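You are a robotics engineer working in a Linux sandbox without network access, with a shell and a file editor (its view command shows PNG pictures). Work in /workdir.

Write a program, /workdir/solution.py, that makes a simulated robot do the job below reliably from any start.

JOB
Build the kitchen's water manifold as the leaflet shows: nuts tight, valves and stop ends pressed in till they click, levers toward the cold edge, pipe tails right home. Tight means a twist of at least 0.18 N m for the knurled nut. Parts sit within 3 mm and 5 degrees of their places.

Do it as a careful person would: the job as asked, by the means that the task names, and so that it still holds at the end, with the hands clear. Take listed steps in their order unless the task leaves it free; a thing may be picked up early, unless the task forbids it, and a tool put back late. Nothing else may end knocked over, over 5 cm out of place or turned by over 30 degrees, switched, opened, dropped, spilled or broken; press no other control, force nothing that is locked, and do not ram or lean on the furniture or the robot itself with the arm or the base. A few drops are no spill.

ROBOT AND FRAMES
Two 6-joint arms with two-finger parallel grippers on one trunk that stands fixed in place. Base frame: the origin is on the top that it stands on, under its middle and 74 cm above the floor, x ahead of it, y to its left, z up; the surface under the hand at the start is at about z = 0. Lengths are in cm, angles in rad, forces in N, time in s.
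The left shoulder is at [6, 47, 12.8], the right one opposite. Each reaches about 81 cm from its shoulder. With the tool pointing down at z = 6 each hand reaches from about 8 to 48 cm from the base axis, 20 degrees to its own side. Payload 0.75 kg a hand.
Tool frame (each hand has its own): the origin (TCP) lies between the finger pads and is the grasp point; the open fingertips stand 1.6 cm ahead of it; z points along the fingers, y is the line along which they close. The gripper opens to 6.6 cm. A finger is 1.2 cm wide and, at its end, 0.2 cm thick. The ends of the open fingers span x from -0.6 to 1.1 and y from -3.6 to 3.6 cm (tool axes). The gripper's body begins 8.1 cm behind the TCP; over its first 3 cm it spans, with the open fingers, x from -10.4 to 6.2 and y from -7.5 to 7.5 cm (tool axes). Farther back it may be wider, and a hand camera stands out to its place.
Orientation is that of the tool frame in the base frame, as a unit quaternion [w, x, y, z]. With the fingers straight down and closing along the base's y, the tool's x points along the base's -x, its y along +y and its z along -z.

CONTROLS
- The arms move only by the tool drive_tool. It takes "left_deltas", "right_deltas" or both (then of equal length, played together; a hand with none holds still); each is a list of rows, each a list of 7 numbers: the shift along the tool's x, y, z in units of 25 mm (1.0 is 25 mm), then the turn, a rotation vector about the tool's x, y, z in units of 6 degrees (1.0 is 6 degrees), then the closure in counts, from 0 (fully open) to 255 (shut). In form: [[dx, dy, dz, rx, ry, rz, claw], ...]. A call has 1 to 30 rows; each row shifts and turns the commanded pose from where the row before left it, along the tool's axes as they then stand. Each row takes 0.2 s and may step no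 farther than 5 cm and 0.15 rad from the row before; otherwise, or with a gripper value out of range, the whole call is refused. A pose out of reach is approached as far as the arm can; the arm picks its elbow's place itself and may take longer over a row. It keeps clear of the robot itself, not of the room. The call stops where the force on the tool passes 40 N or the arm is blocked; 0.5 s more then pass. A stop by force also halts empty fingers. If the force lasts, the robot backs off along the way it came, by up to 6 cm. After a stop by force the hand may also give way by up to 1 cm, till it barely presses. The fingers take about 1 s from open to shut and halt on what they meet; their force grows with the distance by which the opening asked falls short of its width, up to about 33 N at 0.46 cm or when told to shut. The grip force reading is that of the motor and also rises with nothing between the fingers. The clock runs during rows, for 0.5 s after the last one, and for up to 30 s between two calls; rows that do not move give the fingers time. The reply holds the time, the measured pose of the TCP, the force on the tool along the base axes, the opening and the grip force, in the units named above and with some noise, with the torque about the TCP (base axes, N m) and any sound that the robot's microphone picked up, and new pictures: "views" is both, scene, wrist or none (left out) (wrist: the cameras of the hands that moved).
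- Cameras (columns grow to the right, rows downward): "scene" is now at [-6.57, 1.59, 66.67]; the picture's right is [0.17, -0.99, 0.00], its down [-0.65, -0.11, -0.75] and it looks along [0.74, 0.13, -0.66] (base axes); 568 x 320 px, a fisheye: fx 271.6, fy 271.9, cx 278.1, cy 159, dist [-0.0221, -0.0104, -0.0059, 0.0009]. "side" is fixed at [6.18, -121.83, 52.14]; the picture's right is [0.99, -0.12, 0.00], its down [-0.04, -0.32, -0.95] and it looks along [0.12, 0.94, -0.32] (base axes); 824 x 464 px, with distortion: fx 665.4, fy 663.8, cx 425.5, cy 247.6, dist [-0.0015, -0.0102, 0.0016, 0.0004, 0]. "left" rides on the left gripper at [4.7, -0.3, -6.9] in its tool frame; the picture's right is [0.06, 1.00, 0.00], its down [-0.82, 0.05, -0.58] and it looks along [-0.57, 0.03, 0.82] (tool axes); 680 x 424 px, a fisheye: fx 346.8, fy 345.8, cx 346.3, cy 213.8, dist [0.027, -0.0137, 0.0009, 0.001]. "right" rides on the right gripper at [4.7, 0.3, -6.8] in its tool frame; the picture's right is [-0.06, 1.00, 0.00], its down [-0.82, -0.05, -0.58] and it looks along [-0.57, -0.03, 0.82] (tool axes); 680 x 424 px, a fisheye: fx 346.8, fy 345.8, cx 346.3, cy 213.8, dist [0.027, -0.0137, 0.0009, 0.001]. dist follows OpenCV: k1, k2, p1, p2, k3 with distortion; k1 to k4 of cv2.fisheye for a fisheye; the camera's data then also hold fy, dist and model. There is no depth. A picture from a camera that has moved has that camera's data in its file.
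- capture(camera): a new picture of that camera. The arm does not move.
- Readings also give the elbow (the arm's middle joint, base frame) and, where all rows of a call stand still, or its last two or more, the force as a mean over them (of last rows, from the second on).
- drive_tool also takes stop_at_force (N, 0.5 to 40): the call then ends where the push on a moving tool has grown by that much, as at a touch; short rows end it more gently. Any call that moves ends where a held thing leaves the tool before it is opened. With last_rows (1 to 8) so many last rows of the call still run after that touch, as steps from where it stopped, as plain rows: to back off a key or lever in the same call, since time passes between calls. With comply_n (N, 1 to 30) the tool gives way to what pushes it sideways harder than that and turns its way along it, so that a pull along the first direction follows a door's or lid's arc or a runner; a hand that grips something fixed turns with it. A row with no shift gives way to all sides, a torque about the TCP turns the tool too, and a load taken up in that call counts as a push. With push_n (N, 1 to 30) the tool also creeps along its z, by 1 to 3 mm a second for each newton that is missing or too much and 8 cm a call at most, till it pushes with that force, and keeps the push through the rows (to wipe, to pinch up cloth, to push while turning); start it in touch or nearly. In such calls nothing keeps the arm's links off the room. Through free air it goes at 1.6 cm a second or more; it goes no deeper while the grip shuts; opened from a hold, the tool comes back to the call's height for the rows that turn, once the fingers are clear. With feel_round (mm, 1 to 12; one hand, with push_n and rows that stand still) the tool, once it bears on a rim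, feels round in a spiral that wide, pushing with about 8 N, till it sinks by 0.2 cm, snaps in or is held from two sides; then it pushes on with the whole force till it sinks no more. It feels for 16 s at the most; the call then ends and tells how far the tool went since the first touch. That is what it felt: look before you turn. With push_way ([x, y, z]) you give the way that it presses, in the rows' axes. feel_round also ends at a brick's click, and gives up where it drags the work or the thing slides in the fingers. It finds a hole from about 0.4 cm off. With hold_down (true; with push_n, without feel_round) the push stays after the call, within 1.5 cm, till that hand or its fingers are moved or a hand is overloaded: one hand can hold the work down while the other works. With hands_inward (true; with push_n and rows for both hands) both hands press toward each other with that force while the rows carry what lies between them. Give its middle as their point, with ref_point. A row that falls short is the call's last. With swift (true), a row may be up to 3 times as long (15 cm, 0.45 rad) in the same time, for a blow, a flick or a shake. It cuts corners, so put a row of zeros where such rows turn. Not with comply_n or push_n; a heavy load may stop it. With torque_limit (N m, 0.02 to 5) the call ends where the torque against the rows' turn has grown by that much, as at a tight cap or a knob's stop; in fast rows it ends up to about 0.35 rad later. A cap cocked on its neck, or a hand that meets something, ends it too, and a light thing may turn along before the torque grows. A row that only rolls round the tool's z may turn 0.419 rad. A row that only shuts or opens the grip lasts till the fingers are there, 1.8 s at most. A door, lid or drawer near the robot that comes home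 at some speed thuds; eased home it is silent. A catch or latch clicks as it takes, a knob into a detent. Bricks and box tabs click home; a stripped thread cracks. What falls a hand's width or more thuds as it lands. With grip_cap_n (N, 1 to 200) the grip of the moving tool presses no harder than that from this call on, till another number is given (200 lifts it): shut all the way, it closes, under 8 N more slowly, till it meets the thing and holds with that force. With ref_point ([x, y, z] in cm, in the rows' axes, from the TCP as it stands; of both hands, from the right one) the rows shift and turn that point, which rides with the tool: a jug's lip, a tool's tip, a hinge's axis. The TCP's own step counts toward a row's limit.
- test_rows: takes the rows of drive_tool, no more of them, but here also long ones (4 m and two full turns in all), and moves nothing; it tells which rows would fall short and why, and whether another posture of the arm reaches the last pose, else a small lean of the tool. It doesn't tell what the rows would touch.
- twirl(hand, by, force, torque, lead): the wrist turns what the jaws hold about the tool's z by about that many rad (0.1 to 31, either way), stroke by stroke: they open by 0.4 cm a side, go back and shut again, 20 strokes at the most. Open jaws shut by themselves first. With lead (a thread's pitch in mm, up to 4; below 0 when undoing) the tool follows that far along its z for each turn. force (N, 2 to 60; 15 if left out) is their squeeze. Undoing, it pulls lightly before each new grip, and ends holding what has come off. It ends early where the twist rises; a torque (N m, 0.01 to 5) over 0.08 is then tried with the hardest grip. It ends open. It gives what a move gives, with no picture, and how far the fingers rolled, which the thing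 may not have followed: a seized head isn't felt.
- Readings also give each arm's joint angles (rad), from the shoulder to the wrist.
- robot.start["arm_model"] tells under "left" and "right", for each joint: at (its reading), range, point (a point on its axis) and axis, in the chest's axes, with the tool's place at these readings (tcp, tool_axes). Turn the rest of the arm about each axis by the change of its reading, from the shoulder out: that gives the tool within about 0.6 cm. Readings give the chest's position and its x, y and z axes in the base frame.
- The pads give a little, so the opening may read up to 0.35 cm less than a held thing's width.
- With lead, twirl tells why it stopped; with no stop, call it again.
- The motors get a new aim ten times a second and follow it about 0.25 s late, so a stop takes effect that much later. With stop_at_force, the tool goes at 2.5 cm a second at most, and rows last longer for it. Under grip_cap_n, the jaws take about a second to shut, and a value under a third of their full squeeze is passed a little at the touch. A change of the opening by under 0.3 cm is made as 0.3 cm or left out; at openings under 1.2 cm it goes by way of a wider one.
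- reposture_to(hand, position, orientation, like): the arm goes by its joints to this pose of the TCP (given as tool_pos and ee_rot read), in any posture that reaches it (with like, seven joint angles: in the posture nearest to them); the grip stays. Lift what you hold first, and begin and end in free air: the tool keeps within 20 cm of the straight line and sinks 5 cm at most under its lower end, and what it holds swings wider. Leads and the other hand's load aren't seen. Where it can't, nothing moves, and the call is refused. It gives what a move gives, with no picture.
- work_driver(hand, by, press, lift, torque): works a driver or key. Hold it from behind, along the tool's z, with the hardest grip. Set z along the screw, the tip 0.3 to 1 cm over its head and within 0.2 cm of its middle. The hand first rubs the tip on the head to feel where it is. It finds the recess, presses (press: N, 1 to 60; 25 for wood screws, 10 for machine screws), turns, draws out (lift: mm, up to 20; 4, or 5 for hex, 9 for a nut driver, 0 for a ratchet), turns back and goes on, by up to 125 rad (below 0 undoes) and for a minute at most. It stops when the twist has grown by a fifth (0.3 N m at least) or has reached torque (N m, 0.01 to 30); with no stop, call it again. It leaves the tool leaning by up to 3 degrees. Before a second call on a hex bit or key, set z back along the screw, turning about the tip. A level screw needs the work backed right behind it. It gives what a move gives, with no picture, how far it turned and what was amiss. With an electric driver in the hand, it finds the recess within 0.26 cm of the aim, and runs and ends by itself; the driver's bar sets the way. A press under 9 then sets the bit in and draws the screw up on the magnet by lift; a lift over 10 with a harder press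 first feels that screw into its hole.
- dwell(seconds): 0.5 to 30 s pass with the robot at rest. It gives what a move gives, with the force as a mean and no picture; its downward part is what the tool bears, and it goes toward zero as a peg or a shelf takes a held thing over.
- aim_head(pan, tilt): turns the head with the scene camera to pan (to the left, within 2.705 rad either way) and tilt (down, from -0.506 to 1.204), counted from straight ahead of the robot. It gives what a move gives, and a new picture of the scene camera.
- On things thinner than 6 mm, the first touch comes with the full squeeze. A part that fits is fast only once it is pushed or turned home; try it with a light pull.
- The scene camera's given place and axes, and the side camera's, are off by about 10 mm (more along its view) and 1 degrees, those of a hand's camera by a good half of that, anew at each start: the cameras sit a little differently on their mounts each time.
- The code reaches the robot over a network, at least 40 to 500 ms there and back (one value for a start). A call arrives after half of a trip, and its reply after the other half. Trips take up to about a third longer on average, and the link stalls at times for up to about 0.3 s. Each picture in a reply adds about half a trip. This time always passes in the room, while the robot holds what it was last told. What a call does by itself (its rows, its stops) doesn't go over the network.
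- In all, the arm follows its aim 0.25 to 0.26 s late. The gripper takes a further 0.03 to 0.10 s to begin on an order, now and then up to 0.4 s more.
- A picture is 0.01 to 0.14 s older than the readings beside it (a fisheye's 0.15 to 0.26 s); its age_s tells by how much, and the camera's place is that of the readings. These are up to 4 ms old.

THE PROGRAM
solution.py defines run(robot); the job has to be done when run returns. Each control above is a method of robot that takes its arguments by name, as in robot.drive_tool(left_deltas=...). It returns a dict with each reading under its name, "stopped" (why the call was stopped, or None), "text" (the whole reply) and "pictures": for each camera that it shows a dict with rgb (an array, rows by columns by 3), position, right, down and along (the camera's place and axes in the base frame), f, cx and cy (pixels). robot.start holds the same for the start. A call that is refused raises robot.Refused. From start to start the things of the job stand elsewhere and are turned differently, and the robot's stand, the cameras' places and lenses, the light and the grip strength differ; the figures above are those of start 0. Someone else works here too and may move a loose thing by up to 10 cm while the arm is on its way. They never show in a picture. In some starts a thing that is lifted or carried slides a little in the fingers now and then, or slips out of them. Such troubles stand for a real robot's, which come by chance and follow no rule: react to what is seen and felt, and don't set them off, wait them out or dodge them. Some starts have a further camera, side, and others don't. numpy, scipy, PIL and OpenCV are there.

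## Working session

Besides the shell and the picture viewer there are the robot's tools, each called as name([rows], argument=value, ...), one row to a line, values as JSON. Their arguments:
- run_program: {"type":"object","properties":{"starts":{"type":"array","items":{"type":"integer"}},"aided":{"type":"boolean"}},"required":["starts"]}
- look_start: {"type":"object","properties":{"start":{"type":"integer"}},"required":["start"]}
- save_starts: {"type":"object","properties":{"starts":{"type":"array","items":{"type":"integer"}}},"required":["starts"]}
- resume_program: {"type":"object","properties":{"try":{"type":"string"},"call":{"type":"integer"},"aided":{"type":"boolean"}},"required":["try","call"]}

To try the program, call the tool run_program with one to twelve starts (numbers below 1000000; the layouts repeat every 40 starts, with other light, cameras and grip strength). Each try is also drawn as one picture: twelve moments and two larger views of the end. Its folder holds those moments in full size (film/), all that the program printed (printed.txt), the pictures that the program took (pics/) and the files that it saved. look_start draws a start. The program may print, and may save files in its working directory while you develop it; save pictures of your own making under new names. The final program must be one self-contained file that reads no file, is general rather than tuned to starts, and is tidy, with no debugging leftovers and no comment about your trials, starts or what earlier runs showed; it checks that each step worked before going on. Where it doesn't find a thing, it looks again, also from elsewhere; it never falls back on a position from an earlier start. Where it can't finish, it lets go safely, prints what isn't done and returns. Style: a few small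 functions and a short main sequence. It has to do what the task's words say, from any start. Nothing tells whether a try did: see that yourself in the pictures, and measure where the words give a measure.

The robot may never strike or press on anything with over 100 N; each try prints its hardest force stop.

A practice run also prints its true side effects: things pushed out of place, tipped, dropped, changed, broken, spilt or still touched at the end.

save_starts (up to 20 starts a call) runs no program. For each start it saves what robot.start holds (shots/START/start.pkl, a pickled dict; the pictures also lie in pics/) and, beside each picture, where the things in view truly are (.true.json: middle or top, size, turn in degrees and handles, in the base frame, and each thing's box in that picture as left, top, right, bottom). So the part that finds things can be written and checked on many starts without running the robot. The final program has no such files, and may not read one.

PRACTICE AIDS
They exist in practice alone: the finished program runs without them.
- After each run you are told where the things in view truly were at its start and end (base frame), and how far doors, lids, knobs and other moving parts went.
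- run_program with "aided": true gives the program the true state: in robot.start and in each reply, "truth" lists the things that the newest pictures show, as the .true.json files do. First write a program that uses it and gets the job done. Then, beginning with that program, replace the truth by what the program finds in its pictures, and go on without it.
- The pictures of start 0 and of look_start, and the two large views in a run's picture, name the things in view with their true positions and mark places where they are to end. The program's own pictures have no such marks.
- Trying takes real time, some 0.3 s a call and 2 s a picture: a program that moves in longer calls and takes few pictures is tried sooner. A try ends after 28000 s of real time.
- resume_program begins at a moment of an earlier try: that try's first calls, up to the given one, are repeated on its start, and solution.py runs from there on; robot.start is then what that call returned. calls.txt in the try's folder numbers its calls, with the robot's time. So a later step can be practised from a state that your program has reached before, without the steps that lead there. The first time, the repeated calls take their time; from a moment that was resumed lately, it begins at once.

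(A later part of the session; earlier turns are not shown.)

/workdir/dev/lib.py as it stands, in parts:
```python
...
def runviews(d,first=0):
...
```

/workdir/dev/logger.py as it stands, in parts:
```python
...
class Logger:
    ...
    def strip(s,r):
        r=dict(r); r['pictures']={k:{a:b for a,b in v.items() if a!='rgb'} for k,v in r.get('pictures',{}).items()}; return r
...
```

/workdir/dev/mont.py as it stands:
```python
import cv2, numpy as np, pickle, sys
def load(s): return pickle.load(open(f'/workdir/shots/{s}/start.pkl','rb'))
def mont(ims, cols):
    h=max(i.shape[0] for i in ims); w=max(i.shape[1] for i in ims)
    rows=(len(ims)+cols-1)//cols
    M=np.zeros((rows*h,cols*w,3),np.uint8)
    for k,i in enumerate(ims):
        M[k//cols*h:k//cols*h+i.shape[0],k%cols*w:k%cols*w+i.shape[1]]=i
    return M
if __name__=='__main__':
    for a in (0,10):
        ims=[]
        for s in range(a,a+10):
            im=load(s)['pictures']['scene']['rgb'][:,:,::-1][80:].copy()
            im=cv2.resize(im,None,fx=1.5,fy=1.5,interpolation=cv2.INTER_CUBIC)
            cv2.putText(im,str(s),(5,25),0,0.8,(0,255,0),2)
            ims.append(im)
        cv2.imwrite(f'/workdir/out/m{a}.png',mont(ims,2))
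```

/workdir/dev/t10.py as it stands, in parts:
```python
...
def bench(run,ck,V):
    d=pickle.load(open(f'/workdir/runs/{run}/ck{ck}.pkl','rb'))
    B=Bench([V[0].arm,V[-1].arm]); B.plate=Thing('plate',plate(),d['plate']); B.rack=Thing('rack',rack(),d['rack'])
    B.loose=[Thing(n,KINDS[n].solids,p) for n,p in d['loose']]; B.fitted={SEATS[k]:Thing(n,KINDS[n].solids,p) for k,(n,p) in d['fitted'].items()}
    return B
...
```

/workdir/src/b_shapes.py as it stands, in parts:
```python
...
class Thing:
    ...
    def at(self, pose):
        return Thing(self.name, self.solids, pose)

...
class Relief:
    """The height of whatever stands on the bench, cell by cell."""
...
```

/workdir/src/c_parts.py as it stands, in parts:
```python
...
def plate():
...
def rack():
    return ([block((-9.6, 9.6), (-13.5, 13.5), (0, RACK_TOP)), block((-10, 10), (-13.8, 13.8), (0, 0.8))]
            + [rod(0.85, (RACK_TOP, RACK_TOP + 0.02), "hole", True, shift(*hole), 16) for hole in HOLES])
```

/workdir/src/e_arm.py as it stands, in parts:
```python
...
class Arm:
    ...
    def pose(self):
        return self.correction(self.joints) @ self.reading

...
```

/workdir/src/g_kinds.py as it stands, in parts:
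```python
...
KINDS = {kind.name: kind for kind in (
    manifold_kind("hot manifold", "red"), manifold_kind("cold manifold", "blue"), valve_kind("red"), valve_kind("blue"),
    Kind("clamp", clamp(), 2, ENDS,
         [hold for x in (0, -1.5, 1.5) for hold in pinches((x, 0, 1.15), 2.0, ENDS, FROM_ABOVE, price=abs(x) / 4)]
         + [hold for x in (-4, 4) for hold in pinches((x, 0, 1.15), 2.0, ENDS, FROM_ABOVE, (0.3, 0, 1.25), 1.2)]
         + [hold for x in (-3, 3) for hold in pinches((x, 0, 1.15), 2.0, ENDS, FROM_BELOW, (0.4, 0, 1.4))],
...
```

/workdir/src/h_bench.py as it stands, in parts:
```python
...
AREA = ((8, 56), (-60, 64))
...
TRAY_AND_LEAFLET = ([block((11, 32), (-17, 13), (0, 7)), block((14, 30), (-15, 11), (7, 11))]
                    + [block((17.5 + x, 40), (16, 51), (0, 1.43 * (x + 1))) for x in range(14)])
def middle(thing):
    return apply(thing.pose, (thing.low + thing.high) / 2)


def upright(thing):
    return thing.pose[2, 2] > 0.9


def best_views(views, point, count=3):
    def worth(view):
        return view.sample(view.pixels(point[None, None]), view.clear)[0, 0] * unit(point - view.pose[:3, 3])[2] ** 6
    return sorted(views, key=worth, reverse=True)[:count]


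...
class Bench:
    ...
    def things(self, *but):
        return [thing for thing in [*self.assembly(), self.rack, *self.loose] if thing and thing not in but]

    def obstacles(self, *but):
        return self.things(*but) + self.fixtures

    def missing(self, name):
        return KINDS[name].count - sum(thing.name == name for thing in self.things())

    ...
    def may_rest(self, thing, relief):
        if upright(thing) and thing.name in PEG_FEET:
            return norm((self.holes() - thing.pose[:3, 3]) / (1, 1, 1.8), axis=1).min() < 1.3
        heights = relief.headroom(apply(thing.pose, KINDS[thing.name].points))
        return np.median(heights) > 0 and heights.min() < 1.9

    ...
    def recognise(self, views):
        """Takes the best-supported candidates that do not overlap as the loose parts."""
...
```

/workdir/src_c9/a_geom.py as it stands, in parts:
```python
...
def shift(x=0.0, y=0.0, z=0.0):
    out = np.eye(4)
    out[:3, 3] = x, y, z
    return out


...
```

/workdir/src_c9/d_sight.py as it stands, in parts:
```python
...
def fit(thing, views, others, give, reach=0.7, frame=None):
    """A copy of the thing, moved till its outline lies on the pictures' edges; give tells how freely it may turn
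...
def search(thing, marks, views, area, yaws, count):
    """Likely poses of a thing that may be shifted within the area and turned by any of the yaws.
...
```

```bash
cd /workdir; cp -r src src_c10; cat dev/lib.py; for f in t10 t14 t21 t23 plan40 t39 t36; do echo "#### $f"; cat dev/$f.py; done; cat dev/n.sh; ls runs | tail -14
```

```text
import glob, pickle, sys, json
sys.path.insert(0,'/workdir/dev')
for _f in sorted(glob.glob('/workdir/src/[a-x]_*.py')): exec(compile(open(_f).read(),_f,'exec'))
from mont import mont, load
np.set_printoptions(precision=2, suppress=True, linewidth=200)
class Fake:
    def __init__(s,start): s.start=start
def loadrun(d):
    d=glob.glob(f'/workdir/runs/{d}*')[0] if not d.startswith('/') else d
    log=pickle.load(open(d+'/log.pkl','rb'))
    files={c:sorted(glob.glob(d+f'/pics/*_{c}.png'),key=lambda f:int(f.split('/')[-1].split('_')[0])) for c in ('left','right','scene','side')}
    for n,kw,r in log:
        for c,p in r['pictures'].items(): p['file']=files[c].pop(0)
    return log
def mkview(arm,r):
    p=r['pictures'][arm.side]
    if 'rgb' not in p: p['rgb']=cv2.imread(p['file'])[:,:,::-1]
    arm.take(r); return View(arm)
def overlay(view,things,others=(),zoom=1,crop=None,reach=0.1,gamma=.75):
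    im=(255*(view.rgb[:,:,::-1]/255)**gamma).astype(np.uint8); im=cv2.resize(im,None,fx=zoom,fy=zoom,interpolation=cv2.INTER_CUBIC); P=[]
    for t in things:
        e=Edges(view,t,[o for o in list(things)+list(others) if o is not t]); e.seek(t.pose,reach); uv=view.pixels(apply(t.pose,e.points)); P.append(uv)
        m=np.full(len(uv),9.); m[e.found]=e.misses(t.pose)
        for u,k in zip(uv,m): cv2.circle(im,(int((u[0]+.5)*zoom),int((u[1]+.5)*zoom)),1 if zoom>1.5 else 0,(0,255,0) if abs(k)<1.2 else (255,0,255),-1)
    if crop:
        c=(view.pixels(np.mean([apply(t.pose,np.vstack([s.corners for s in t.solids])).mean(0) for t in things],0))*zoom)
        im=cv2.getRectSubPix(im,crop,(float(c[0]),float(c[1])))
    return im
def save(ims,cols,name='a'): cv2.imwrite(f'/workdir/out/{name}.png',mont(ims,cols))
def note(*a): print(*a)
def runviews(d,first=0):
    log=loadrun(d); st=log[0][2]; arms={s:Arm(Fake(st),s) for s in ('left','right')}
    cal=pickle.load(open(glob.glob(f'/workdir/runs/{d}*')[0]+'/cal.pkl','rb'))
    for s,a in arms.items(): a.offsets,a.mount=cal[s]
    V=[]
    for i,(n,kw,r) in enumerate(log):
        for s in r['pictures']:
            if s in arms and i>first and n!='capture': v=mkview(arms[s],r); v.call=i; V.append(v)
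    return V,cal,log
def ortho(v,pose,xr,yr,res=.02,gamma=.7,grid=1):
    X=np.stack(np.meshgrid(np.arange(xr[0],xr[1],res),np.arange(yr[1],yr[0],-res),[0.]),-1)[:,:,0]
    o=cv2.remap(v.rgb,v.pixels(apply(pose,X)).astype(np.float32),None,cv2.INTER_CUBIC); o=(255*np.clip(o/255,0,1)**gamma).astype(np.uint8)[:,:,::-1].copy()
    for x in np.arange(np.ceil(xr[0]),xr[1],grid):
        u=int((x-xr[0])/res); cv2.putText(o,'%g'%x,(u-4,12),0,.35,(0,255,0))
        for y in np.arange(np.ceil(yr[0]),yr[1],grid): cv2.circle(o,(u,int((yr[1]-y)/res)),1,(0,255,0),-1)
    for y in np.arange(np.ceil(yr[0]),yr[1],grid): cv2.putText(o,'%g'%y,(0,int((yr[1]-y)/res)+3),0,.35,(0,255,0))
    return o
U=np.array([DEG]*3+[1]*3)
#### t10
from lib import *
import lib,time
rng=np.random.default_rng(0)
def bench(run,ck,V):
    d=pickle.load(open(f'/workdir/runs/{run}/ck{ck}.pkl','rb'))
    B=Bench([V[0].arm,V[-1].arm]); B.plate=Thing('plate',plate(),d['plate']); B.rack=Thing('rack',rack(),d['rack'])
    B.loose=[Thing(n,KINDS[n].solids,p) for n,p in d['loose']]; B.fitted={SEATS[k]:Thing(n,KINDS[n].solids,p) for k,(n,p) in d['fitted'].items()}
    return B
def test(B,v):
    p=apply(v.tool,(0,0,9)); 
    for part in sorted(B.loose,key=lambda t:norm(middle(t)-p))[:(5 if v.arm.side=='right' else 1)]:
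        give=(0.02, 0.02, 0.2, 0.6, 0.6, 0.12); O=B.things(part)
        t0=time.time(); f=fit(part,[v],O,give); a=agreement(f,v,O); dt=time.time()-t0
        bad=[]
        for k in range(25):
            d=rng.uniform(.8,5); an=rng.uniform(0,6.28)
            g=fit(part.at(shift(d*np.cos(an),d*np.sin(an))@part.pose@turn(z=rng.normal()*.3)),[v],O,give)
            if norm(g.pose[:3,3]-f.pose[:3,3])>.25: bad.append((g.support,agreement(g,v,O),norm(g.pose[:3,3]-f.pose[:3,3])))
        bad=np.array(bad); k=np.argsort(-bad[:,0]*bad[:,1])[:3]
        print(v.call,part.name,'%.2f %.2f %.2fs'%(f.support,a,dt),'bad',bad[k].round(2).tolist())
if __name__=='__main__':
    V,cal,log=runviews('020_start6',0); print([v.call for v in V if v.call>60])
    for ck in 60,91,117,146,172:
        test(bench('020_start6',ck,V),[v for v in V if v.call>ck][0])
    V,cal,log=runviews('022',0)
    test(bench('022_start6',308,V),[v for v in V if v.call+172==313][0])
#### t14
from t10 import *
import lib; lib.note=lambda *a:(print(*a) if 'SURV' in a[0] else None)
for run in '020_start0','020_start6':
    V,cal,log=runviews(run,0); V=[v for v in V if v.call<=60][-12:]; B=bench(run,60,V); B.rack=None; B.failures=1; t0=time.time(); B.recognise(V)
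    print(time.time()-t0,[(t.name[:4],middle(t).round(1).tolist(),round(t.support,2)) for t in B.loose if 'blue' in t.name or t.support<.7])
#### t21
from t10 import *
# t21.py RUN ck x y z n first last : crops round a point from the best views
run,ck=sys.argv[1],int(sys.argv[2]); p=np.array(list(map(float,sys.argv[3:6]))); n=int(sys.argv[6]); a,b=int(sys.argv[7]),int(sys.argv[8])
V,cal,log=runviews(run,0); V=[v for v in V if a<=v.call<=b]
ims=[]
for v in best_views(V,p,n):
    c=v.pixels(p); s=v.picture['f']/norm(p-v.pose[:3,3]); w=int(float(sys.argv[9])*s) if len(sys.argv)>9 else int(16*s)
    im=cv2.getRectSubPix(v.rgb[:,:,::-1].astype(np.uint8),(w,w),(float(c[0]),float(c[1]))); im=cv2.resize(im,(400,400),interpolation=cv2.INTER_CUBIC)
    cv2.putText(im,str(v.call),(5,20),0,.6,(0,255,0),2); ims.append(im)
save(ims,min(n,3))
#### t23
from t10 import *
# t23.py RUN ck call... : held part overlay (ck holds the arm's hold), fit from the ck's hold
run,ck=sys.argv[1],int(sys.argv[2]); V,cal,log=runviews(run,0)
d=pickle.load(open(f'/workdir/runs/{run}/ck{ck}.pkl','rb')); B=bench(run,ck,V); ims=[]
for c in map(int,sys.argv[3:]):
    v=[v for v in V if v.call==c][0]; a=d['arms'][v.arm.side=='right']; part=B.loose[a['held']]
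    part.pose=v.tool@inv(a['hold']); pad=v.tool@shift(*PAD)
    for k in (-5,0,5):
        s=fit(part.at(pad@turn(y=k*DEG)@inv(pad)@part.pose),[v],B.things(part),(0.01,0.04,0.02,0.3,0.05,0.3),frame=pad)
        print(c,k,round(s.support,2),s.seen,gap(pad,s.pose@inv(part.pose)@pad)/U)
        ims.append(overlay(v,[s],B.things(part),zoom=3,crop=(420,420)))
save(ims,3)
#### plan40
from lib import *
import time
NAMES={'hot manifold':'hot manifold','cold manifold':'cold manifold','pipe tail':'pipe','bridge clamp':'clamp','red stem valve':'red valve','blue stem valve':'blue valve','stop end':'stop end'}
def world(s):
    st=load(s); T={}
    for f in glob.glob(f'/workdir/shots/{s}/pics/*.true.json'):
        d=json.load(open(f))
        for t in (d['things'] if isinstance(d,dict) else d): T[(t['name'],tuple(t['centre']))]=t
    T=list(T.values()); arms=[Arm(Fake(st),k) for k in ('left','right')]
    p=[t for t in T if 'plate' in t['name']][0]
    B=Bench(arms); B.plate=Thing('plate',plate(),shift(*p['centre'][:2])@turn(z=p['yaw']*DEG))
    pipes=[t['centre'] for t in T if t['name']=='pipe tail']; R=shift(max(c[0] for c in pipes)-6.4,max(c[1] for c in pipes)-10.8)
    B.rack=Thing('rack',rack(),R); B.fixtures.append(Thing('b',TRAY_AND_LEAFLET,R))
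    def add(n,P): B.loose.append(Thing(n,KINDS[n].solids,P))
    for t in T:
        n=NAMES.get(t['name']); c=np.array(t['centre']); Y=turn(z=t['yaw']*DEG)
        if n and 'manifold' in n: add(n,shift(*c)@Y@shift(1.62,0,-2.15))
        if n=='clamp': add(n,shift(*c)@Y@turn(x=np.pi*(t['tilt']>90))@shift(z=-.7))
        if n and 'valve' in n and t['tilt']>45: 
            th=Thing(n,KINDS[n].solids,np.eye(4)); P=Y@turn(z=LY)@lying(1.3,6,ROLL*DEG); add(n,shift(*(c-apply(P,(0,-.5,3)))[:2])@P)
    for k in range(6): add('pipe',R@shift(*[(0,-5.4),(0,-10.8),(6.4,10.8),(6.4,5.4),(6.4,0),(6.4,-5.4)][k],.8))
    add('stop end',R@shift(-6.4,-5.4,1.2)); add('stop end',R@shift(0,0,1.2))
    for n,spots in (('red valve',[(-6.4,10.8),(-6.4,5.4),(-6.4,0)]),('blue valve',[(0,10.8),(0,5.4),(-6.4,-10.8)])):
        for x,y in spots[:B.missing(n)]: add(n,R@shift(x,y,1.2)@turn(z=-np.pi/2))
    for x,y in (14.5,59),(14.5,56): add('nut',R@shift(x,y,.8))
    return B
LY=np.pi/2; ROLL=25
import lib; lib.note=lambda *a:None
if __name__=='__main__':
  for s in map(int,sys.argv[1:]):
    B=world(s); t0=time.time(); out=[]
    while seats:=B.due_seats():
        try: seat,part=choose(B)
        except Mishap: seat=seats[0]; part=[p for p in B.loose if p.name==seat.name][0]
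        T=targets(B,seat,part); tag=''
        for _ in range(6):
            cost,*plan=Route(B,part,T).plan()
            if cost==np.inf: tag+='FAIL'; break
            arm,hold,place,taken=plan; tag+='%s%s'%('' if tag else '%.1f'%cost,arm.side[0]); arm.held,arm.hold,arm.width=part,hold['pose'],hold['width']
            if place is None:
                tool=hand_pose((0,0,0),0); arm.opening=hold['width']; tool[2,3]=.3-apply(tool,bulk(arm))[:,2].min(); G=B.bare_spots(apply(tool,bulk(arm)),Relief(B.obstacles(part)))@tool; part.pose=G[arm.room(G).argmax()]@inv(arm.hold); arm.held=None; tag+='L'; print(middle(part),part.pose[2,:3])
            elif taken is not None: o=other(B,arm); arm.held=None; o.held,o.hold,o.width=part,taken['pose'],taken['width']; tag+='H'
            elif norm(place[:3,3]-T[0,:3,3])>.1: arm.held=None; part.pose=place; tag+='S'
            else: tag+='%.0f'%(np.arccos(-(place@hold['pose'])[2,2]-1e-9)/DEG); arm.held=None; break
        for a in B.arms: a.held=None
        part.pose=B.seat_pose(seat); B.loose.remove(part); B.fitted[seat]=part
        if len(tag)>5 or float(tag[:3] if tag[0]!='F' else 9)>.6 or seat.name=='nut' and tag[-1]!='0': out.append(seat.name[:3]+':'+tag)
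    print(s,'%.0fs'%(time.time()-t0),' '.join(out),flush=True)
#### t39
from lib import *
# t39.py RUN a b : both hands
run=sys.argv[1]; log=pickle.load(open(f'/workdir/runs/{run}/log.pkl','rb')); cal=pickle.load(open(f'/workdir/runs/{run}/cal.pkl','rb'))
A=[Arm(Fake(log[0][2]),s) for s in ('left','right')]
for a in A: a.offsets,a.mount=cal[a.side]
for c in range(int(sys.argv[2]),int(sys.argv[3])+1):
    n,kw,r=log[c]
    for a in A: a.take(r)
    L,R=A; g=Thing('h',fingers(R.opening)+HAND_BODY,R.pose); P=apply(L.pose,hand_points(round(L.opening,1))); d=g.distance(P)
    who=kw.get('hand') or [k[:-7] for k in kw if 'deltas' in k][0]
    print(c,n[:4],who[0],len(kw.get(who+'_deltas',[])),'L',L.pose[:3,3].round(1),'R',R.pose[:3,3].round(1),'d %.1f'%d.min(),apply(inv(L.pose),P[d.argmin()]).round(0),apply(inv(R.pose),P[d.argmin()]).round(0),'F %.0f %.0f'%(norm(L.force),norm(R.force)),'q3 %.2f %.2f'%(L.joints[2],R.joints[2]))
#### t36
from lib import *
import re
def P(r,side):
    w,x,y,z=r[side+'_ee_rot']; return shift(*r[side+'_tool_pos'])@turn(*Rotation.from_quat([x,y,z,w]).as_rotvec())
rows=[]
for d in sorted(glob.glob('/workdir/runs/%s*'%sys.argv[1])):
    L=pickle.load(open(d+'/log.pkl','rb')); cur=None; sinks=[]
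    def flush():
        if cur and sinks and ('valve' in cur[1] or cur[1] in('pipe','stop end')): rows.append((d[-3:].strip('t'),cur,[s for s in sinks]))
    prev=''
    for l in open(d+'/notes.txt'):
        m=re.match(r'(\d+) plan (.*?) ([\d.]+) (left|right) lean (\S+) (.*) (True|False)',l)
        if m:
            flush(); sinks=[]; z=m[6].strip('[] ').split(); cur=(int(m[1]),m[2],m[4],m[5],'rack' if z[-1]!='True' and float(z[-1])<2 else 'seat')
        elif ' lower ' in l:
            v=np.array(re.search(r'\[(.*?)\]',l)[1].split(),float); n=int(l.split()[0])
            if ' lower ' not in prev: sinks.append([])
            sinks[-1].append((n,v))
        elif 'RESULT' in l or 'MISHAP' in l: flush(); cur=None
        prev=l
    flush()
for kind in ('valve','stop end','pipe'):
  for where in ('seat','rack'):
    R=[r for r in rows if kind in r[1][1] and r[1][4]==where]
    if R: print(kind,where,len(R),'tries',np.bincount([len(r[2]) for r in R]))
for r in rows:
    if len(r[2])>2: print(r[0],r[1],' | '.join('%.2f,%.2f>%.2f,%.2f,%.2f'%(*s[0][1][3:5],*s[-1][1][3:]) for s in r[2]))
#!/bin/bash
# n.sh RUN FIRST LAST [exclude-regex]
awk -v a=$2 -v b=$3 '$1>=a && $1<=b' /workdir/runs/$1/notes.txt | grep -v -E "cand|settle|travel| cal |${4:-zzzz}" | sed -E 's/ +/ /g; s/\[ /[/g' | cut -c1-${W:-150}
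028_start97
029_start0
030_start125
030_start127
030_start128
030_start129
030_start131
030_start132
030_start133
030_start134
030_start137
030_start140
030_start149
030_start154
```

```bash
cd /workdir; ls runs/030_start129 | head -50; ls runs; grep -E "cand|SURVEY" runs/030_start129/notes.txt | head -40
```

```text
cal.pkl
calls.txt
ck1015.pkl
ck1102.pkl
ck1178.pkl
ck1217.pkl
ck1249.pkl
ck1284.pkl
ck1323.pkl
ck1367.pkl
ck138.pkl
ck1410.pkl
ck172.pkl
ck209.pkl
ck246.pkl
ck280.pkl
ck316.pkl
ck350.pkl
ck384.pkl
ck452.pkl
ck570.pkl
ck58.pkl
ck747.pkl
ck787.pkl
ck826.pkl
ck864.pkl
ck909.pkl
ck955.pkl
ck98.pkl
film
film.png
log.pkl
notes.txt
pics
printed.txt
solution.py
002_start1
004_start0
005_start0
006_start0
007_start0
008_start0
008_start4
008_start7
009_start0
010_start0
011_start29
011_start33
011_start5
011_start8
012_start6
013_start6
014_start6
015_start6
016_start6
017_start0
017_start7
018_start6
019_start0
019_start6
020_start0
020_start6
021_start0
022_start6
023_start6
024_start0
024_start17
024_start29
024_start6
025_start6
026_start0
026_start17
026_start29
026_start6
026_start8
027_start41
027_start42
027_start43
027_start44
027_start45
027_start46
027_start48
027_start50
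027_start57
027_start69
028_start100
028_start105
028_start114
028_start81
028_start82
028_start83
028_start84
028_start85
028_start86
028_start88
028_start90
028_start97
029_start0
030_start125
030_start127
030_start128
030_start129
030_start131
030_start132
030_start133
030_start134
030_start137
030_start140
030_start149
030_start154
58    cand nut 1.04 80 [37.76 35.46  1.54] 1.0
58    cand nut 1.04 77 [39.05 29.88  1.63] 1.0
58    cand stop end 1.04 73 [ 20.43 -28.01   2.88] 1.0
58    cand stop end 1.03 68 [ 26.82 -22.65   2.93] 1.0
58    cand pipe 0.99 71 [ 33.23 -11.91   4.46] 1.0
58    cand red valve 0.99 219 [ 19.93 -22.63   4.41] 1.0
58    cand pipe 0.98 76 [ 26.8  -28.03   4.43] 1.0
58    cand pipe 0.98 84 [ 33.22 -22.68   4.35] 1.0
58    cand clamp 0.97 219 [34.97 45.97  1.65] 1.0
58    cand hot manifold 0.97 544 [27.93 40.01  3.39] 1.0
58    cand red valve 0.97 160 [ 19.94 -17.22   4.36] 1.0
58    cand pipe 0.96 86 [ 33.21 -17.27   4.38] 1.0
58    cand red valve 0.91 189 [ 19.91 -11.95   4.51] 1.0
58    cand pipe 0.91 80 [ 33.2  -28.05   4.3 ] 1.0
58    cand pipe 0.89 82 [ 26.76 -33.44   4.41] 1.0
58    cand blue valve 0.88 215 [ 26.43 -17.22   4.33] 1.0
58    cand cold manifold 0.85 468 [21.17 39.97  3.33] 1.0
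58    cand blue valve 0.85 198 [ 26.41 -11.94   4.39] 1.0
58    cand nut 0.85 81 [37.76 35.45  1.99] -1.0
58    cand blue valve 0.83 198 [ 22.2  -42.76   1.22] 0.03
58    cand nut 0.8 77 [39.07 29.87  2.08] -1.0
58    cand stop end 0.78 67 [37.77 35.45  2.38] -1.0
58    cand clamp 0.75 244 [34.89 45.92  2.51] -1.0
58    cand clamp 0.74 204 [34.96 46.97  1.66] 1.0
58    cand clamp 0.67 231 [34.96 46.63  2.23] -1.0
58    cand stop end 0.66 82 [37.29 35.47  1.64] -0.02
58    cand clamp 0.65 220 [34.97 44.03  1.63] 1.0
58    cand clamp 0.64 192 [34.94 49.47  1.74] 1.0
58    cand stop end 0.61 74 [39.45 29.38  1.7 ] 0.03
58    cand red valve 0.56 84 [16.27  5.67  1.1 ] -0.0
58    cand clamp 0.55 222 [34.94 49.48  2.37] -1.0
58    cand stop end 0.54 65 [39.31 29.67  1.66] -1.0
58    cand blue valve 0.53 96 [28.32 14.67  1.1 ] 0.01
58    cand clamp 0.53 219 [34.97 41.92  1.62] 1.0
58    cand clamp 0.53 248 [34.9  43.11  2.47] -1.0
58    cand red valve 0.52 93 [16.04  5.1   1.11] -0.01
58    cand blue valve 0.51 196 [ 21.49 -42.35   1.2 ] -0.05
58    cand blue valve 0.5 81 [23.9   0.03  1.1 ] 0.01
58 SURVEY missing {'clamp': 1}
209    cand nut 1.04 80 [37.76 35.48  1.54] 1.0
```

```bash
cd /workdir; grep -E "clamp|SURVEY|MISHAP|held|offered" runs/030_start129/notes.txt | grep -v cand | sed -E 's/ +/ /g' | awk '$1<460' | cut -c1-140; grep cand runs/030_start129/notes.txt | grep clamp | awk '$1>200'; grep -h "spot clamp" runs/030*/notes.txt | awk '{printf "%s/%s ", $4,$5}'; echo;  grep -h "RESULT clamp" runs/030*/notes.txt | awk '{printf "%s/%s ", $6,$7}'
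```

```text
58 SURVEY missing {'clamp': 1}
69 held 0.89 257 [ 0.66 0.22 0.36 0.1 -0.03 -0.01]
71 held 0.92 268 [ 0.15 -0.02 -0.14 0.02 0.02 -0.05]
109 held 0.8 241 [-1.12 -0.26 0.12 -0.07 -0.11 -0. ]
111 held 0.86 259 [-0.08 -0. 0.11 -0.04 0.03 -0.01]
138 plan clamp 0.16 left lean 0.16 [25.01 18.71 3.12] False
142 spot clamp 0.96 112 [0.09 0.35 0.02 0.03 0.03 0.04]
149 held 0.73 119 [ 0.12 -0.57 -0.2 -0.17 -0.02 0.11]
151 held 0.72 133 [-0.02 -0.47 0.26 -0. 0. 0.01]
172 RESULT clamp 10.8 0 0.79 57 [-0.01 0.43 0.53 0.08 0.12 0.16]
172 MISHAP no clamp is to be had
209 SURVEY missing {}
209 MISHAP no clamp is to be had
246 SURVEY missing {}
246 MISHAP no clamp is to be had
280 SURVEY missing {}
280 MISHAP no clamp is to be had
316 SURVEY missing {}
316 MISHAP no clamp is to be had
350 SURVEY missing {}
350 MISHAP no clamp is to be had
384 SURVEY missing {}
384 plan clamp 5.52 left lean 75.89 [22. 0. 22.] True
387 spot clamp 0.82 138 [ 2.26 0.22 -0.41 0.06 -0.05 0.18]
394 held 0.32 192 [ 0.05 -11.93 1.97 0.29 0.02 0.51]
394 plan clamp 4.12 left lean 120.16 [22. 0. 22.] True
398 held 0.63 188 [-0.01 5.52 -2.71 -0.27 -0.01 -0.55]
398 plan clamp 3.95 left lean 96.28 [22. 0. 22.] True
401 held 0.32 196 [ 0.19 -2.01 1. 0.04 -0.15 -0.05]
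406 offered 0.62 131 [-0. -1.3 -1.04 -0.11 0.27 0.46]
425 plan clamp 1.34 right lean 8.2 [18.67 -1.96 2.96] False
428 held 0.7 140 [-0.16 -0.14 -0.24 -0.06 -0.07 0.27]
430 held 0.86 117 [-0.15 -2.25 0.04 -0.02 0.01 0.19]
452 RESULT clamp -10.8 0 0.78 58 [-0. 0.07 -0.18 -0.02 -0. -0.02]
209    cand clamp 0.82 73 [16.85 11.58  0.79] 1.0
209    cand clamp 0.82 71 [17.43 13.47  0.76] 1.0
209    cand clamp 0.76 69 [16.37 10.02  0.76] 1.0
209    cand clamp 0.75 55 [15.67  7.81  0.73] 1.0
246    cand clamp 0.82 86 [16.12  9.28  0.8 ] 1.0
246    cand clamp 0.81 86 [17.08 12.4   0.81] 1.0
246    cand clamp 0.78 85 [16.56 10.71  0.71] 1.0
280    cand clamp 0.77 60 [16.32  9.68  0.72] 1.0
280    cand clamp 0.75 67 [16.82 11.34  0.81] 1.0
280    cand clamp 0.75 67 [17.22 12.64  0.79] 1.0
280    cand clamp 0.66 218 [42.56 52.83  1.97] -0.99
316    cand clamp 0.84 69 [23.19 21.36  0.9 ] 1.0
316    cand clamp 0.57 71 [23.65 21.12  1.05] -1.0
316    cand clamp 0.56 80 [20.95 21.86  0.79] 1.0
350    cand clamp 0.83 78 [17.13 12.55  0.71] 1.0
350    cand clamp 0.81 76 [16.07  9.1   0.78] 1.0
350    cand clamp 0.79 76 [16.6  10.8   0.74] 1.0
350    cand clamp 0.66 201 [42.77 53.47  1.96] -0.99
350    cand clamp 0.62 203 [42.56 52.73  2.02] -0.99
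384    cand clamp 0.75 219 [42.65 53.44  2.1 ] -0.99
0.93/111 0.92/112 0.95/107 0.95/108 0.95/106 0.93/111 0.94/111 0.96/112 0.82/138 0.96/108 0.96/108 0.96/107 0.95/109 0.95/106 0.95/106 0.94/112 0.95/112 0.94/112 0.93/112 0.96/113 0.93/112 0.95/104 0.95/102 0.95/101 0.92/107 0.96/108 0.84/101 0.95/103 0.94/113 
0.88/63 0.9/55 0.88/55 0.86/53 0.81/54 0.8/61 0.79/57 0.78/58 0.9/58 0.9/62 0.73/54 0.86/54 0.88/59 0.87/57 0.9/63 0.89/58 0.87/58 0.9/56 0.88/63 0.89/51 0.92/58 0.59/53 0.93/66 0.88/60 
```

```bash
cd /workdir; W=130 dev/n.sh 030_start125 130 420 "lower|locate|mouth|gripped|flank|stroke" | head -70
```

```text
158 RESULT cold manifold 0 -4.0 0.75 211 [-0.3 -0.51 0.15 0.07 -0.03 -0.09]
158 checkpoint 2 t=380 cpu=65
158 plan clamp 0.07 left lean 0.5 [13.25 7.97 3.19] False
161 spot clamp 0.93 111 [-0.46 0.17 -0.1 -0.02 -0.06 0. ]
171 held 0.65 149 [0. 0.55 -0.46 -0.08 -0.01 -0.09]
173 held 0.82 125 [-0.01 -0.48 -0. 0.1 -0.05 0.01]
188 RESULT clamp -10.8 0 0.88 63 [0.01 0.23 0.06 0.11 -0.01 -0.07]
188 checkpoint 3 t=430 cpu=69
188 plan clamp 0.07 left lean 0.38 [33.69 0.93 3.09] False
191 spot clamp 0.92 112 [-1.04 -0.01 -0.57 -0.07 -0.08 0.04]
199 STOP stopped in row 10 (left hand): the held thing left the tool; the comma [38.77 18.46 8.61]
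199 MISHAP the clamp slipped out of the fingers
199 checkpoint 3 t=454 cpu=70
237 SURVEY missing {'nut': 2, 'pipe': 1}
237 checkpoint 3 t=541 cpu=113
237 plan clamp 0.26 left lean 7.68 [33.69 0.93 3.09] False
240 spot clamp 0.95 107 [-0.15 -0.45 -0.31 0.05 -0.06 -0.11]
248 held 0.81 136 [-0.16 -0.6 -0.43 -0.05 -0.02 -0.03]
250 held 0.85 127 [-0.12 -0.2 -0.08 0.04 -0. -0. ]
271 RESULT clamp 10.8 0 0.9 55 [-0.13 0.17 0.39 -0.05 -0. -0.07]
271 checkpoint 4 t=622 cpu=116
271 MISHAP no nut is to be had
271 checkpoint 4 t=622 cpu=116
308 SURVEY missing {'pipe': 1}
308 checkpoint 4 t=710 cpu=151
308 plan nut 0.01 left lean 0.32 [13.23 7.95 4.53] False
311 spot nut 0.84 50 [0.23 0.08 1.17 0.02 -0.04 0.01]
320 held 0.64 71 [0.01 -0.8 0.17 0.03 -0.01 -0.08]
322 held 0.6 68 [0. 0.31 0.13 0.05 0.01 -0.01]
338 pull 0.0 [1.5 -7.4 -13. ]
339 pull 0.0 [0.6 -7.6 -14.3]
406 STOP stopped in row 9 (left hand): the torque grew by the amount asked; the [13.39 7.97 6.82]
414 STOP stopped in row 3 (left hand): the torque grew by the amount asked; the [13.17 7.75 6.96]
```

```bash
cd /workdir; cat > dev/t42.py <<'EOF'
from t10 import *
import lib,re,os
# t42.py [-v] RUN[:call] ... : re-run surveys offline
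verbose='-v' in sys.argv
def survey_at(run,c,V):
    cks=sorted(int(f.split('ck')[-1][:-4]) for f in glob.glob(f'/workdir/runs/{run}/ck*.pkl'))
    W=[v for v in V if v.call<=c][-12:]; prev=[k for k in cks if k<c]
    B=bench(run,prev[-1] if prev else c,W); B.fixtures.append(Thing('b',TRAY_AND_LEAFLET,B.rack.pose)); B.failures=int(bool(prev))
    B.plate.pose=bench(run,c,W).plate.pose
    if not prev: B.loose=[]
    return B,W
def truth(run):
    s=int(run.split('start')[1])%40; T={}
    for f in glob.glob(f'/workdir/shots/{s}/pics/*.true.json'):
        d=json.load(open(f))
        for t in (d['things'] if isinstance(d,dict) else d): T[(t['name'],tuple(t['centre']))]=t
    return list(T.values())
if __name__=='__main__':
  lib.note=lambda *a:(print(*a) if verbose else None)
  for arg in [a for a in sys.argv[1:] if a[0]!='-']:
    run,_,only=arg.partition(':'); V,cal,log=runviews(run,0)
    calls=[(int(l.split()[0]),l.split('missing')[1].strip()) for l in open(f'/workdir/runs/{run}/notes.txt') if 'SURVEY' in l]
    for k,(c,was) in enumerate(calls):
        if only and only!='f' and c!=int(only) or only=='f' and k or k>2 and not only: continue
        B,W=survey_at(run,c,V); t0=time.process_time(); B.recognise(W)
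        odd=[(t.name,middle(t).round(1).tolist(),round(t.support,2),round(t.pose[2,2],1)) for t in B.loose if t.support<.7 or not upright(t) and t.name!='blue valve']
        if not k:
            for t in truth(run):
                if t['name']=='bridge clamp':
                    m=min([x for x in B.loose if x.name=='clamp'],key=lambda x:norm(middle(x)-t['centre']),default=None)
                    if m is None or norm(middle(m)-t['centre'])>.7 or upright(m)!=(t['tilt']<90): odd.append(('CLAMP WRONG',t['centre'],t['tilt']))
        print(run,c,'%.0fs'%(time.process_time()-t0),'was',was,'now',{n:B.missing(n) for n in KINDS if B.missing(n)},odd,flush=True)
EOF
cd dev; python t42.py -v 030_start125:237 2>&1 | grep -E "nut|030|stop|pipe"; python - <<'EOF'
from t10 import *
for ck in 58,60,199,237,308:
    try: d=pickle.load(open(f'/workdir/runs/030_start125/ck{ck}.pkl','rb'))
    except: continue
    print(ck,[(n,p[:3,3].round(1).tolist()) for n,p in d['loose'] if n in('nut','clamp','pipe')])
EOF
```

```text
   cand pipe 0.9720930232558139 81 [ 38.3  -16.64   4.27] 0.999997600443663
   cand pipe 0.9051948051948052 72 [ 38.08 -32.91   4.18] 0.9996251887858517
   cand pipe 0.8777777777777778 67 [ 38.4  -21.98   4.25] 0.999951572194797
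   cand stop end 0.8236842105263158 71 [ 25.32 -32.93   2.51] 0.9999686030947595
   cand pipe 0.8176470588235294 80 [ 31.84 -38.24   4.14] 0.9999523092234097
   cand stop end 0.8083333333333333 67 [ 31.89 -27.51   2.7 ] 0.9999927678087335
   cand stop end 0.7142857142857143 51 [43.16 19.54  1.19] -0.0029622614100899207
   cand pipe 0.7111111111111111 67 [ 31.78 -32.9    4.4 ] 0.9999070303147609
   cand stop end 0.6714285714285714 65 [ 31.93 -16.7    2.66] 0.9999440599603109
   cand nut 0.6454545454545454 61 [42.91 19.63  1.16] 0.9999910832679991
   cand pipe 0.6113636363636363 83 [ 38.27 -27.29   4.32] 0.9992398437289932
   cand stop end 0.559322033898305 54 [43.08 19.54  1.52] -0.9997735412265847
SURVEY missing {'nut': 2, 'pipe': 1}
030_start125 237 40s was {'nut': 2, 'pipe': 1} now {'nut': 2, 'pipe': 1} [('blue valve', [26.4, -44.1, 1.2], np.float64(0.57), np.float64(0.0))]
58 [('nut', [41.4, 29.6, 0.9]), ('nut', [42.5, 20.8, 0.9]), ('pipe', [38.3, -16.6, 0.7]), ('clamp', [45.3, 41.2, 0.6]), ('pipe', [38.0, -32.9, 0.7]), ('clamp', [39.8, 41.2, 0.7]), ('pipe', [38.3, -22.0, 0.7]), ('pipe', [31.7, -32.9, 0.8]), ('pipe', [31.8, -38.2, 0.7]), ('pipe', [38.2, -27.2, 0.9])]
199 [('nut', [41.4, 29.6, 0.9]), ('nut', [42.5, 20.8, 0.9]), ('pipe', [38.3, -16.6, 0.7]), ('clamp', [38.8, 18.8, 6.6]), ('pipe', [38.0, -32.9, 0.7]), ('pipe', [38.3, -22.0, 0.7]), ('pipe', [31.7, -32.9, 0.8]), ('pipe', [31.8, -38.2, 0.7]), ('pipe', [38.2, -27.2, 0.9])]
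237 [('clamp', [40.6, 25.3, 1.0]), ('pipe', [38.3, -16.6, 0.8]), ('pipe', [38.0, -32.9, 0.7]), ('pipe', [38.4, -22.0, 0.8]), ('pipe', [31.9, -38.2, 0.6]), ('pipe', [31.7, -32.9, 0.9])]
308 [('nut', [41.6, 29.3, 0.9]), ('pipe', [38.3, -16.6, 0.7]), ('pipe', [38.1, -32.9, 0.7]), ('pipe', [38.4, -22.0, 0.7]), ('pipe', [31.7, -32.9, 0.8]), ('pipe', [31.8, -38.3, 0.7]), ('nut', [43.0, 19.6, 2.3])]
```

```bash
cd /workdir/dev; cat > t43.py <<'EOF'
from t42 import *
run,c=sys.argv[1],int(sys.argv[2]); name=sys.argv[3]; V,cal,log=runviews(run,0); B,W=survey_at(run,c,V); B.loose=[]
kind=KINDS[name]; relief=Relief(B.obstacles())
for rest,marks,yaws in kind.rests:
    shape=Thing(kind.name,kind.solids,rest); found=search(shape,marks,W,AREA,yaws,80); print('rest',len(found))
    n=0
    for s,p in found:
        g=shape.at(p)
        if B.may_rest(g,relief):
            f=fit(g, best_views(W, middle(g)), B.things(), (0.06, 0.06, 0.3, 1, 1, 0.4), frame=shift(*middle(g)))
            print('  %.2f'%s,middle(g).round(1),'%.2f'%f.support,f.seen,middle(f).round(1)); n+=1
            if n>=int(sys.argv[4]): break
EOF
python t43.py 030_start125 237 nut 9; python t21.py 030_start125 237 42 24 1 6 200 237 16
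```

```text
rest 53
  0.56 [42.8 19.8  1.2] 0.55 61 [42.9 19.6  1.2]
  0.39 [ 52.2 -54.8   1.2] 0.20 54 [ 52.2 -55.1   1.2]
  0.37 [ 50.  -47.2   1.2] 0.18 57 [ 50.2 -47.    1.2]
  0.36 [ 50.  -50.    1.2] 0.24 61 [ 50.1 -49.8   1.3]
  0.35 [ 43.5 -55.2   1.2] 0.18 51 [ 44.  -55.5   1.3]
  0.31 [ 50.  -54.5   1.2] 0.23 56 [ 50.3 -54.6   1.2]
  0.30 [ 46.8 -59.5   1.2] 0.14 46 [ 47.3 -60.    1. ]
  0.27 [11.2 57.   1.2] 0.17 37 [11.6 56.5  1.2]
  0.27 [44.  18.5  1.2] 0.57 51 [43.8 19.1  0.8]
rest 56
  0.59 [43.  19.5  1.2] 0.49 64 [43.  19.6  1.4]
  0.39 [ 52.8 -54.5   1.2] 0.30 52 [ 53.1 -54.5   1. ]
  0.38 [ 50.5 -47.2   1.2] 0.25 58 [ 50.5 -46.8   1. ]
  0.35 [ 50.2 -50.    1.2] 0.26 61 [ 50.6 -49.8   1.1]
  0.35 [ 44.  -55.2   1.2] 0.21 53 [ 43.9 -55.5   1.3]
  0.33 [ 50.2 -54.5   1.2] 0.26 56 [ 50.6 -54.6   1.4]
  0.28 [11.  56.8  1.2] 0.14 38 [10.9 56.3  1.1]
  0.28 [ 47.2 -59.2   1.2] 0.25 46 [ 47.7 -59.2   1.3]
  0.27 [ 23.5 -43.    1.2] 0.21 80 [ 23.5 -42.8   1.3]
```

View /workdir/out/a.png

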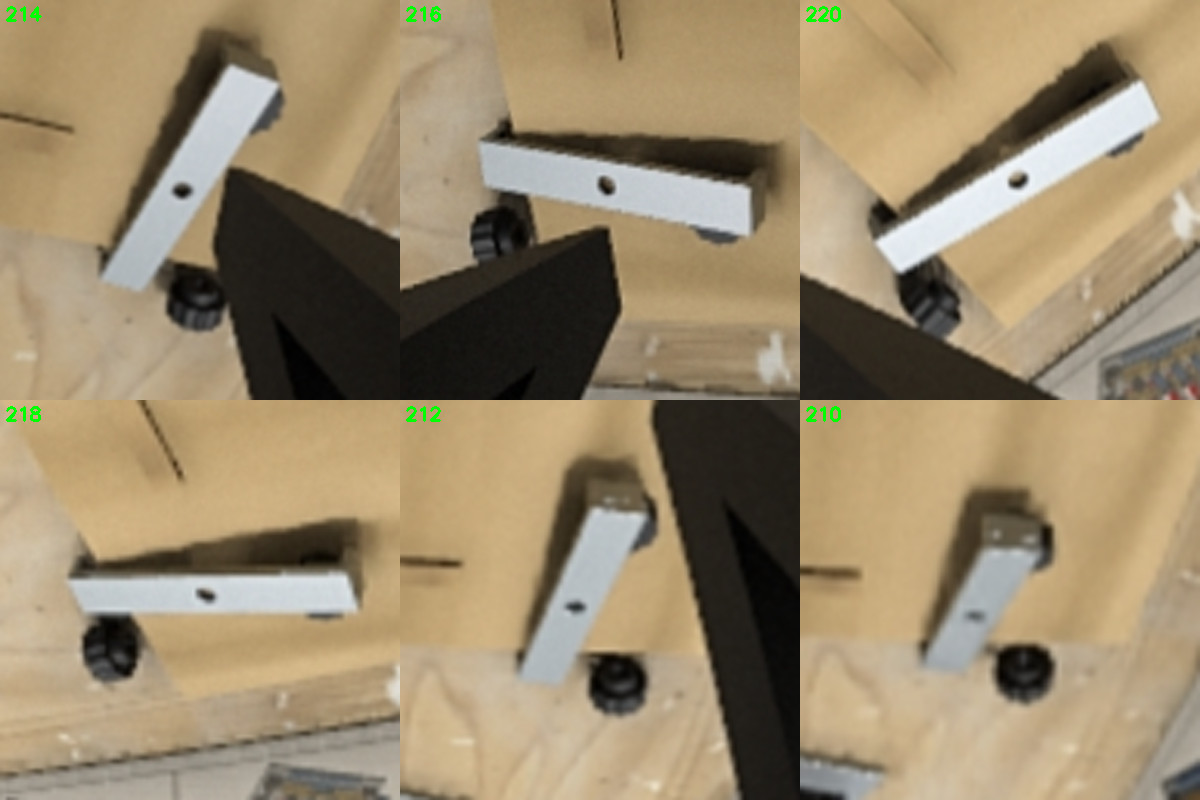

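```bash
cd /workdir; for d in runs/027* runs/028* runs/030*; do grep -E "left the tool|slipped out" $d/notes.txt | sed -E 's/ +/ /g; s/stopped in row//; s/the held thing left the tool; the comm[a-z]*//' | tr '\n' ' ' | cut -c1-260 | sed "s|^|${d#runs/}: |"; echo; done | grep -v '^$'; echo; grep -h MISHAP runs/030*/notes.txt | cut -d' ' -f3- | sort | uniq -c | sort -rn
```

```text
028_start105: 451 STOP  1 (left hand):  pose is now the measured one [15.91 3.89 7.24] 451 MISHAP the nut slipped out of the fingers 522 MISHAP the nut slipped out of the fingers 524 STOP  2 (left hand):  pose is now the measured one [15.87 4.01 7.16] 524 MISHAP the left ar
028_start114: 727 STOP  1 (left hand):  pose is now the measured one [42.01 -1.48 9.36] 727 MISHAP the nut slipped out of the fingers 
028_start88: 946 STOP  4 (right hand):  pose is now the measured one [ 21.89 -38.9 4.5 ] 946 MISHAP the blue valve slipped out of the fingers 
030_start125: 199 STOP  10 (left hand):  [38.77 18.46 8.61] 199 MISHAP the clamp slipped out of the fingers 
030_start127: 664 STOP  3 (right hand):  [19.25 -3.25 4.56] 664 MISHAP the red valve slipped out of the fingers 
030_start128: 321 STOP  5 (left hand):  [38.18 24.98 4.9 ] 321 MISHAP the nut slipped out of the fingers 
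030_start131: 220 STOP  5 (left hand):  [48.63 39.41 4.83] 220 MISHAP the clamp slipped out of the fingers 

      9 no red valve is to be had
      8 the nut is not where it was
      6 no clamp is to be had
      5 the blue valve has slid in the fingers
      4 the left arm met something
      3 the stop end does not go in
      2 the stop end has slid in the fingers
      2 the pipe does not go in
      2 the cold manifold has slid in the fingers
      2 the clamp slipped out of the fingers
      1 the right arm met something
      1 the right arm does not reach its place
      1 the red valve slipped out of the fingers
      1 the red valve is not where it was
      1 the red valve is not home
      1 the red valve has slid in the fingers
      1 the red valve does not go in
      1 the rack is not where it was
      1 the pipe is not home
      1 the pipe has slid in the fingers
      1 the nut slipped out of the fingers
      1 the nut has slid in the fingers
      1 the nut does not catch the thread
      1 the hot manifold is not home
      1 the fingers missed the red valve
      1 the fingers missed the clamp
      1 the fingers missed the blue valve
      1 no stop end is to be had
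      1 no nut is to be had
      1 no blue valve is to be had
```

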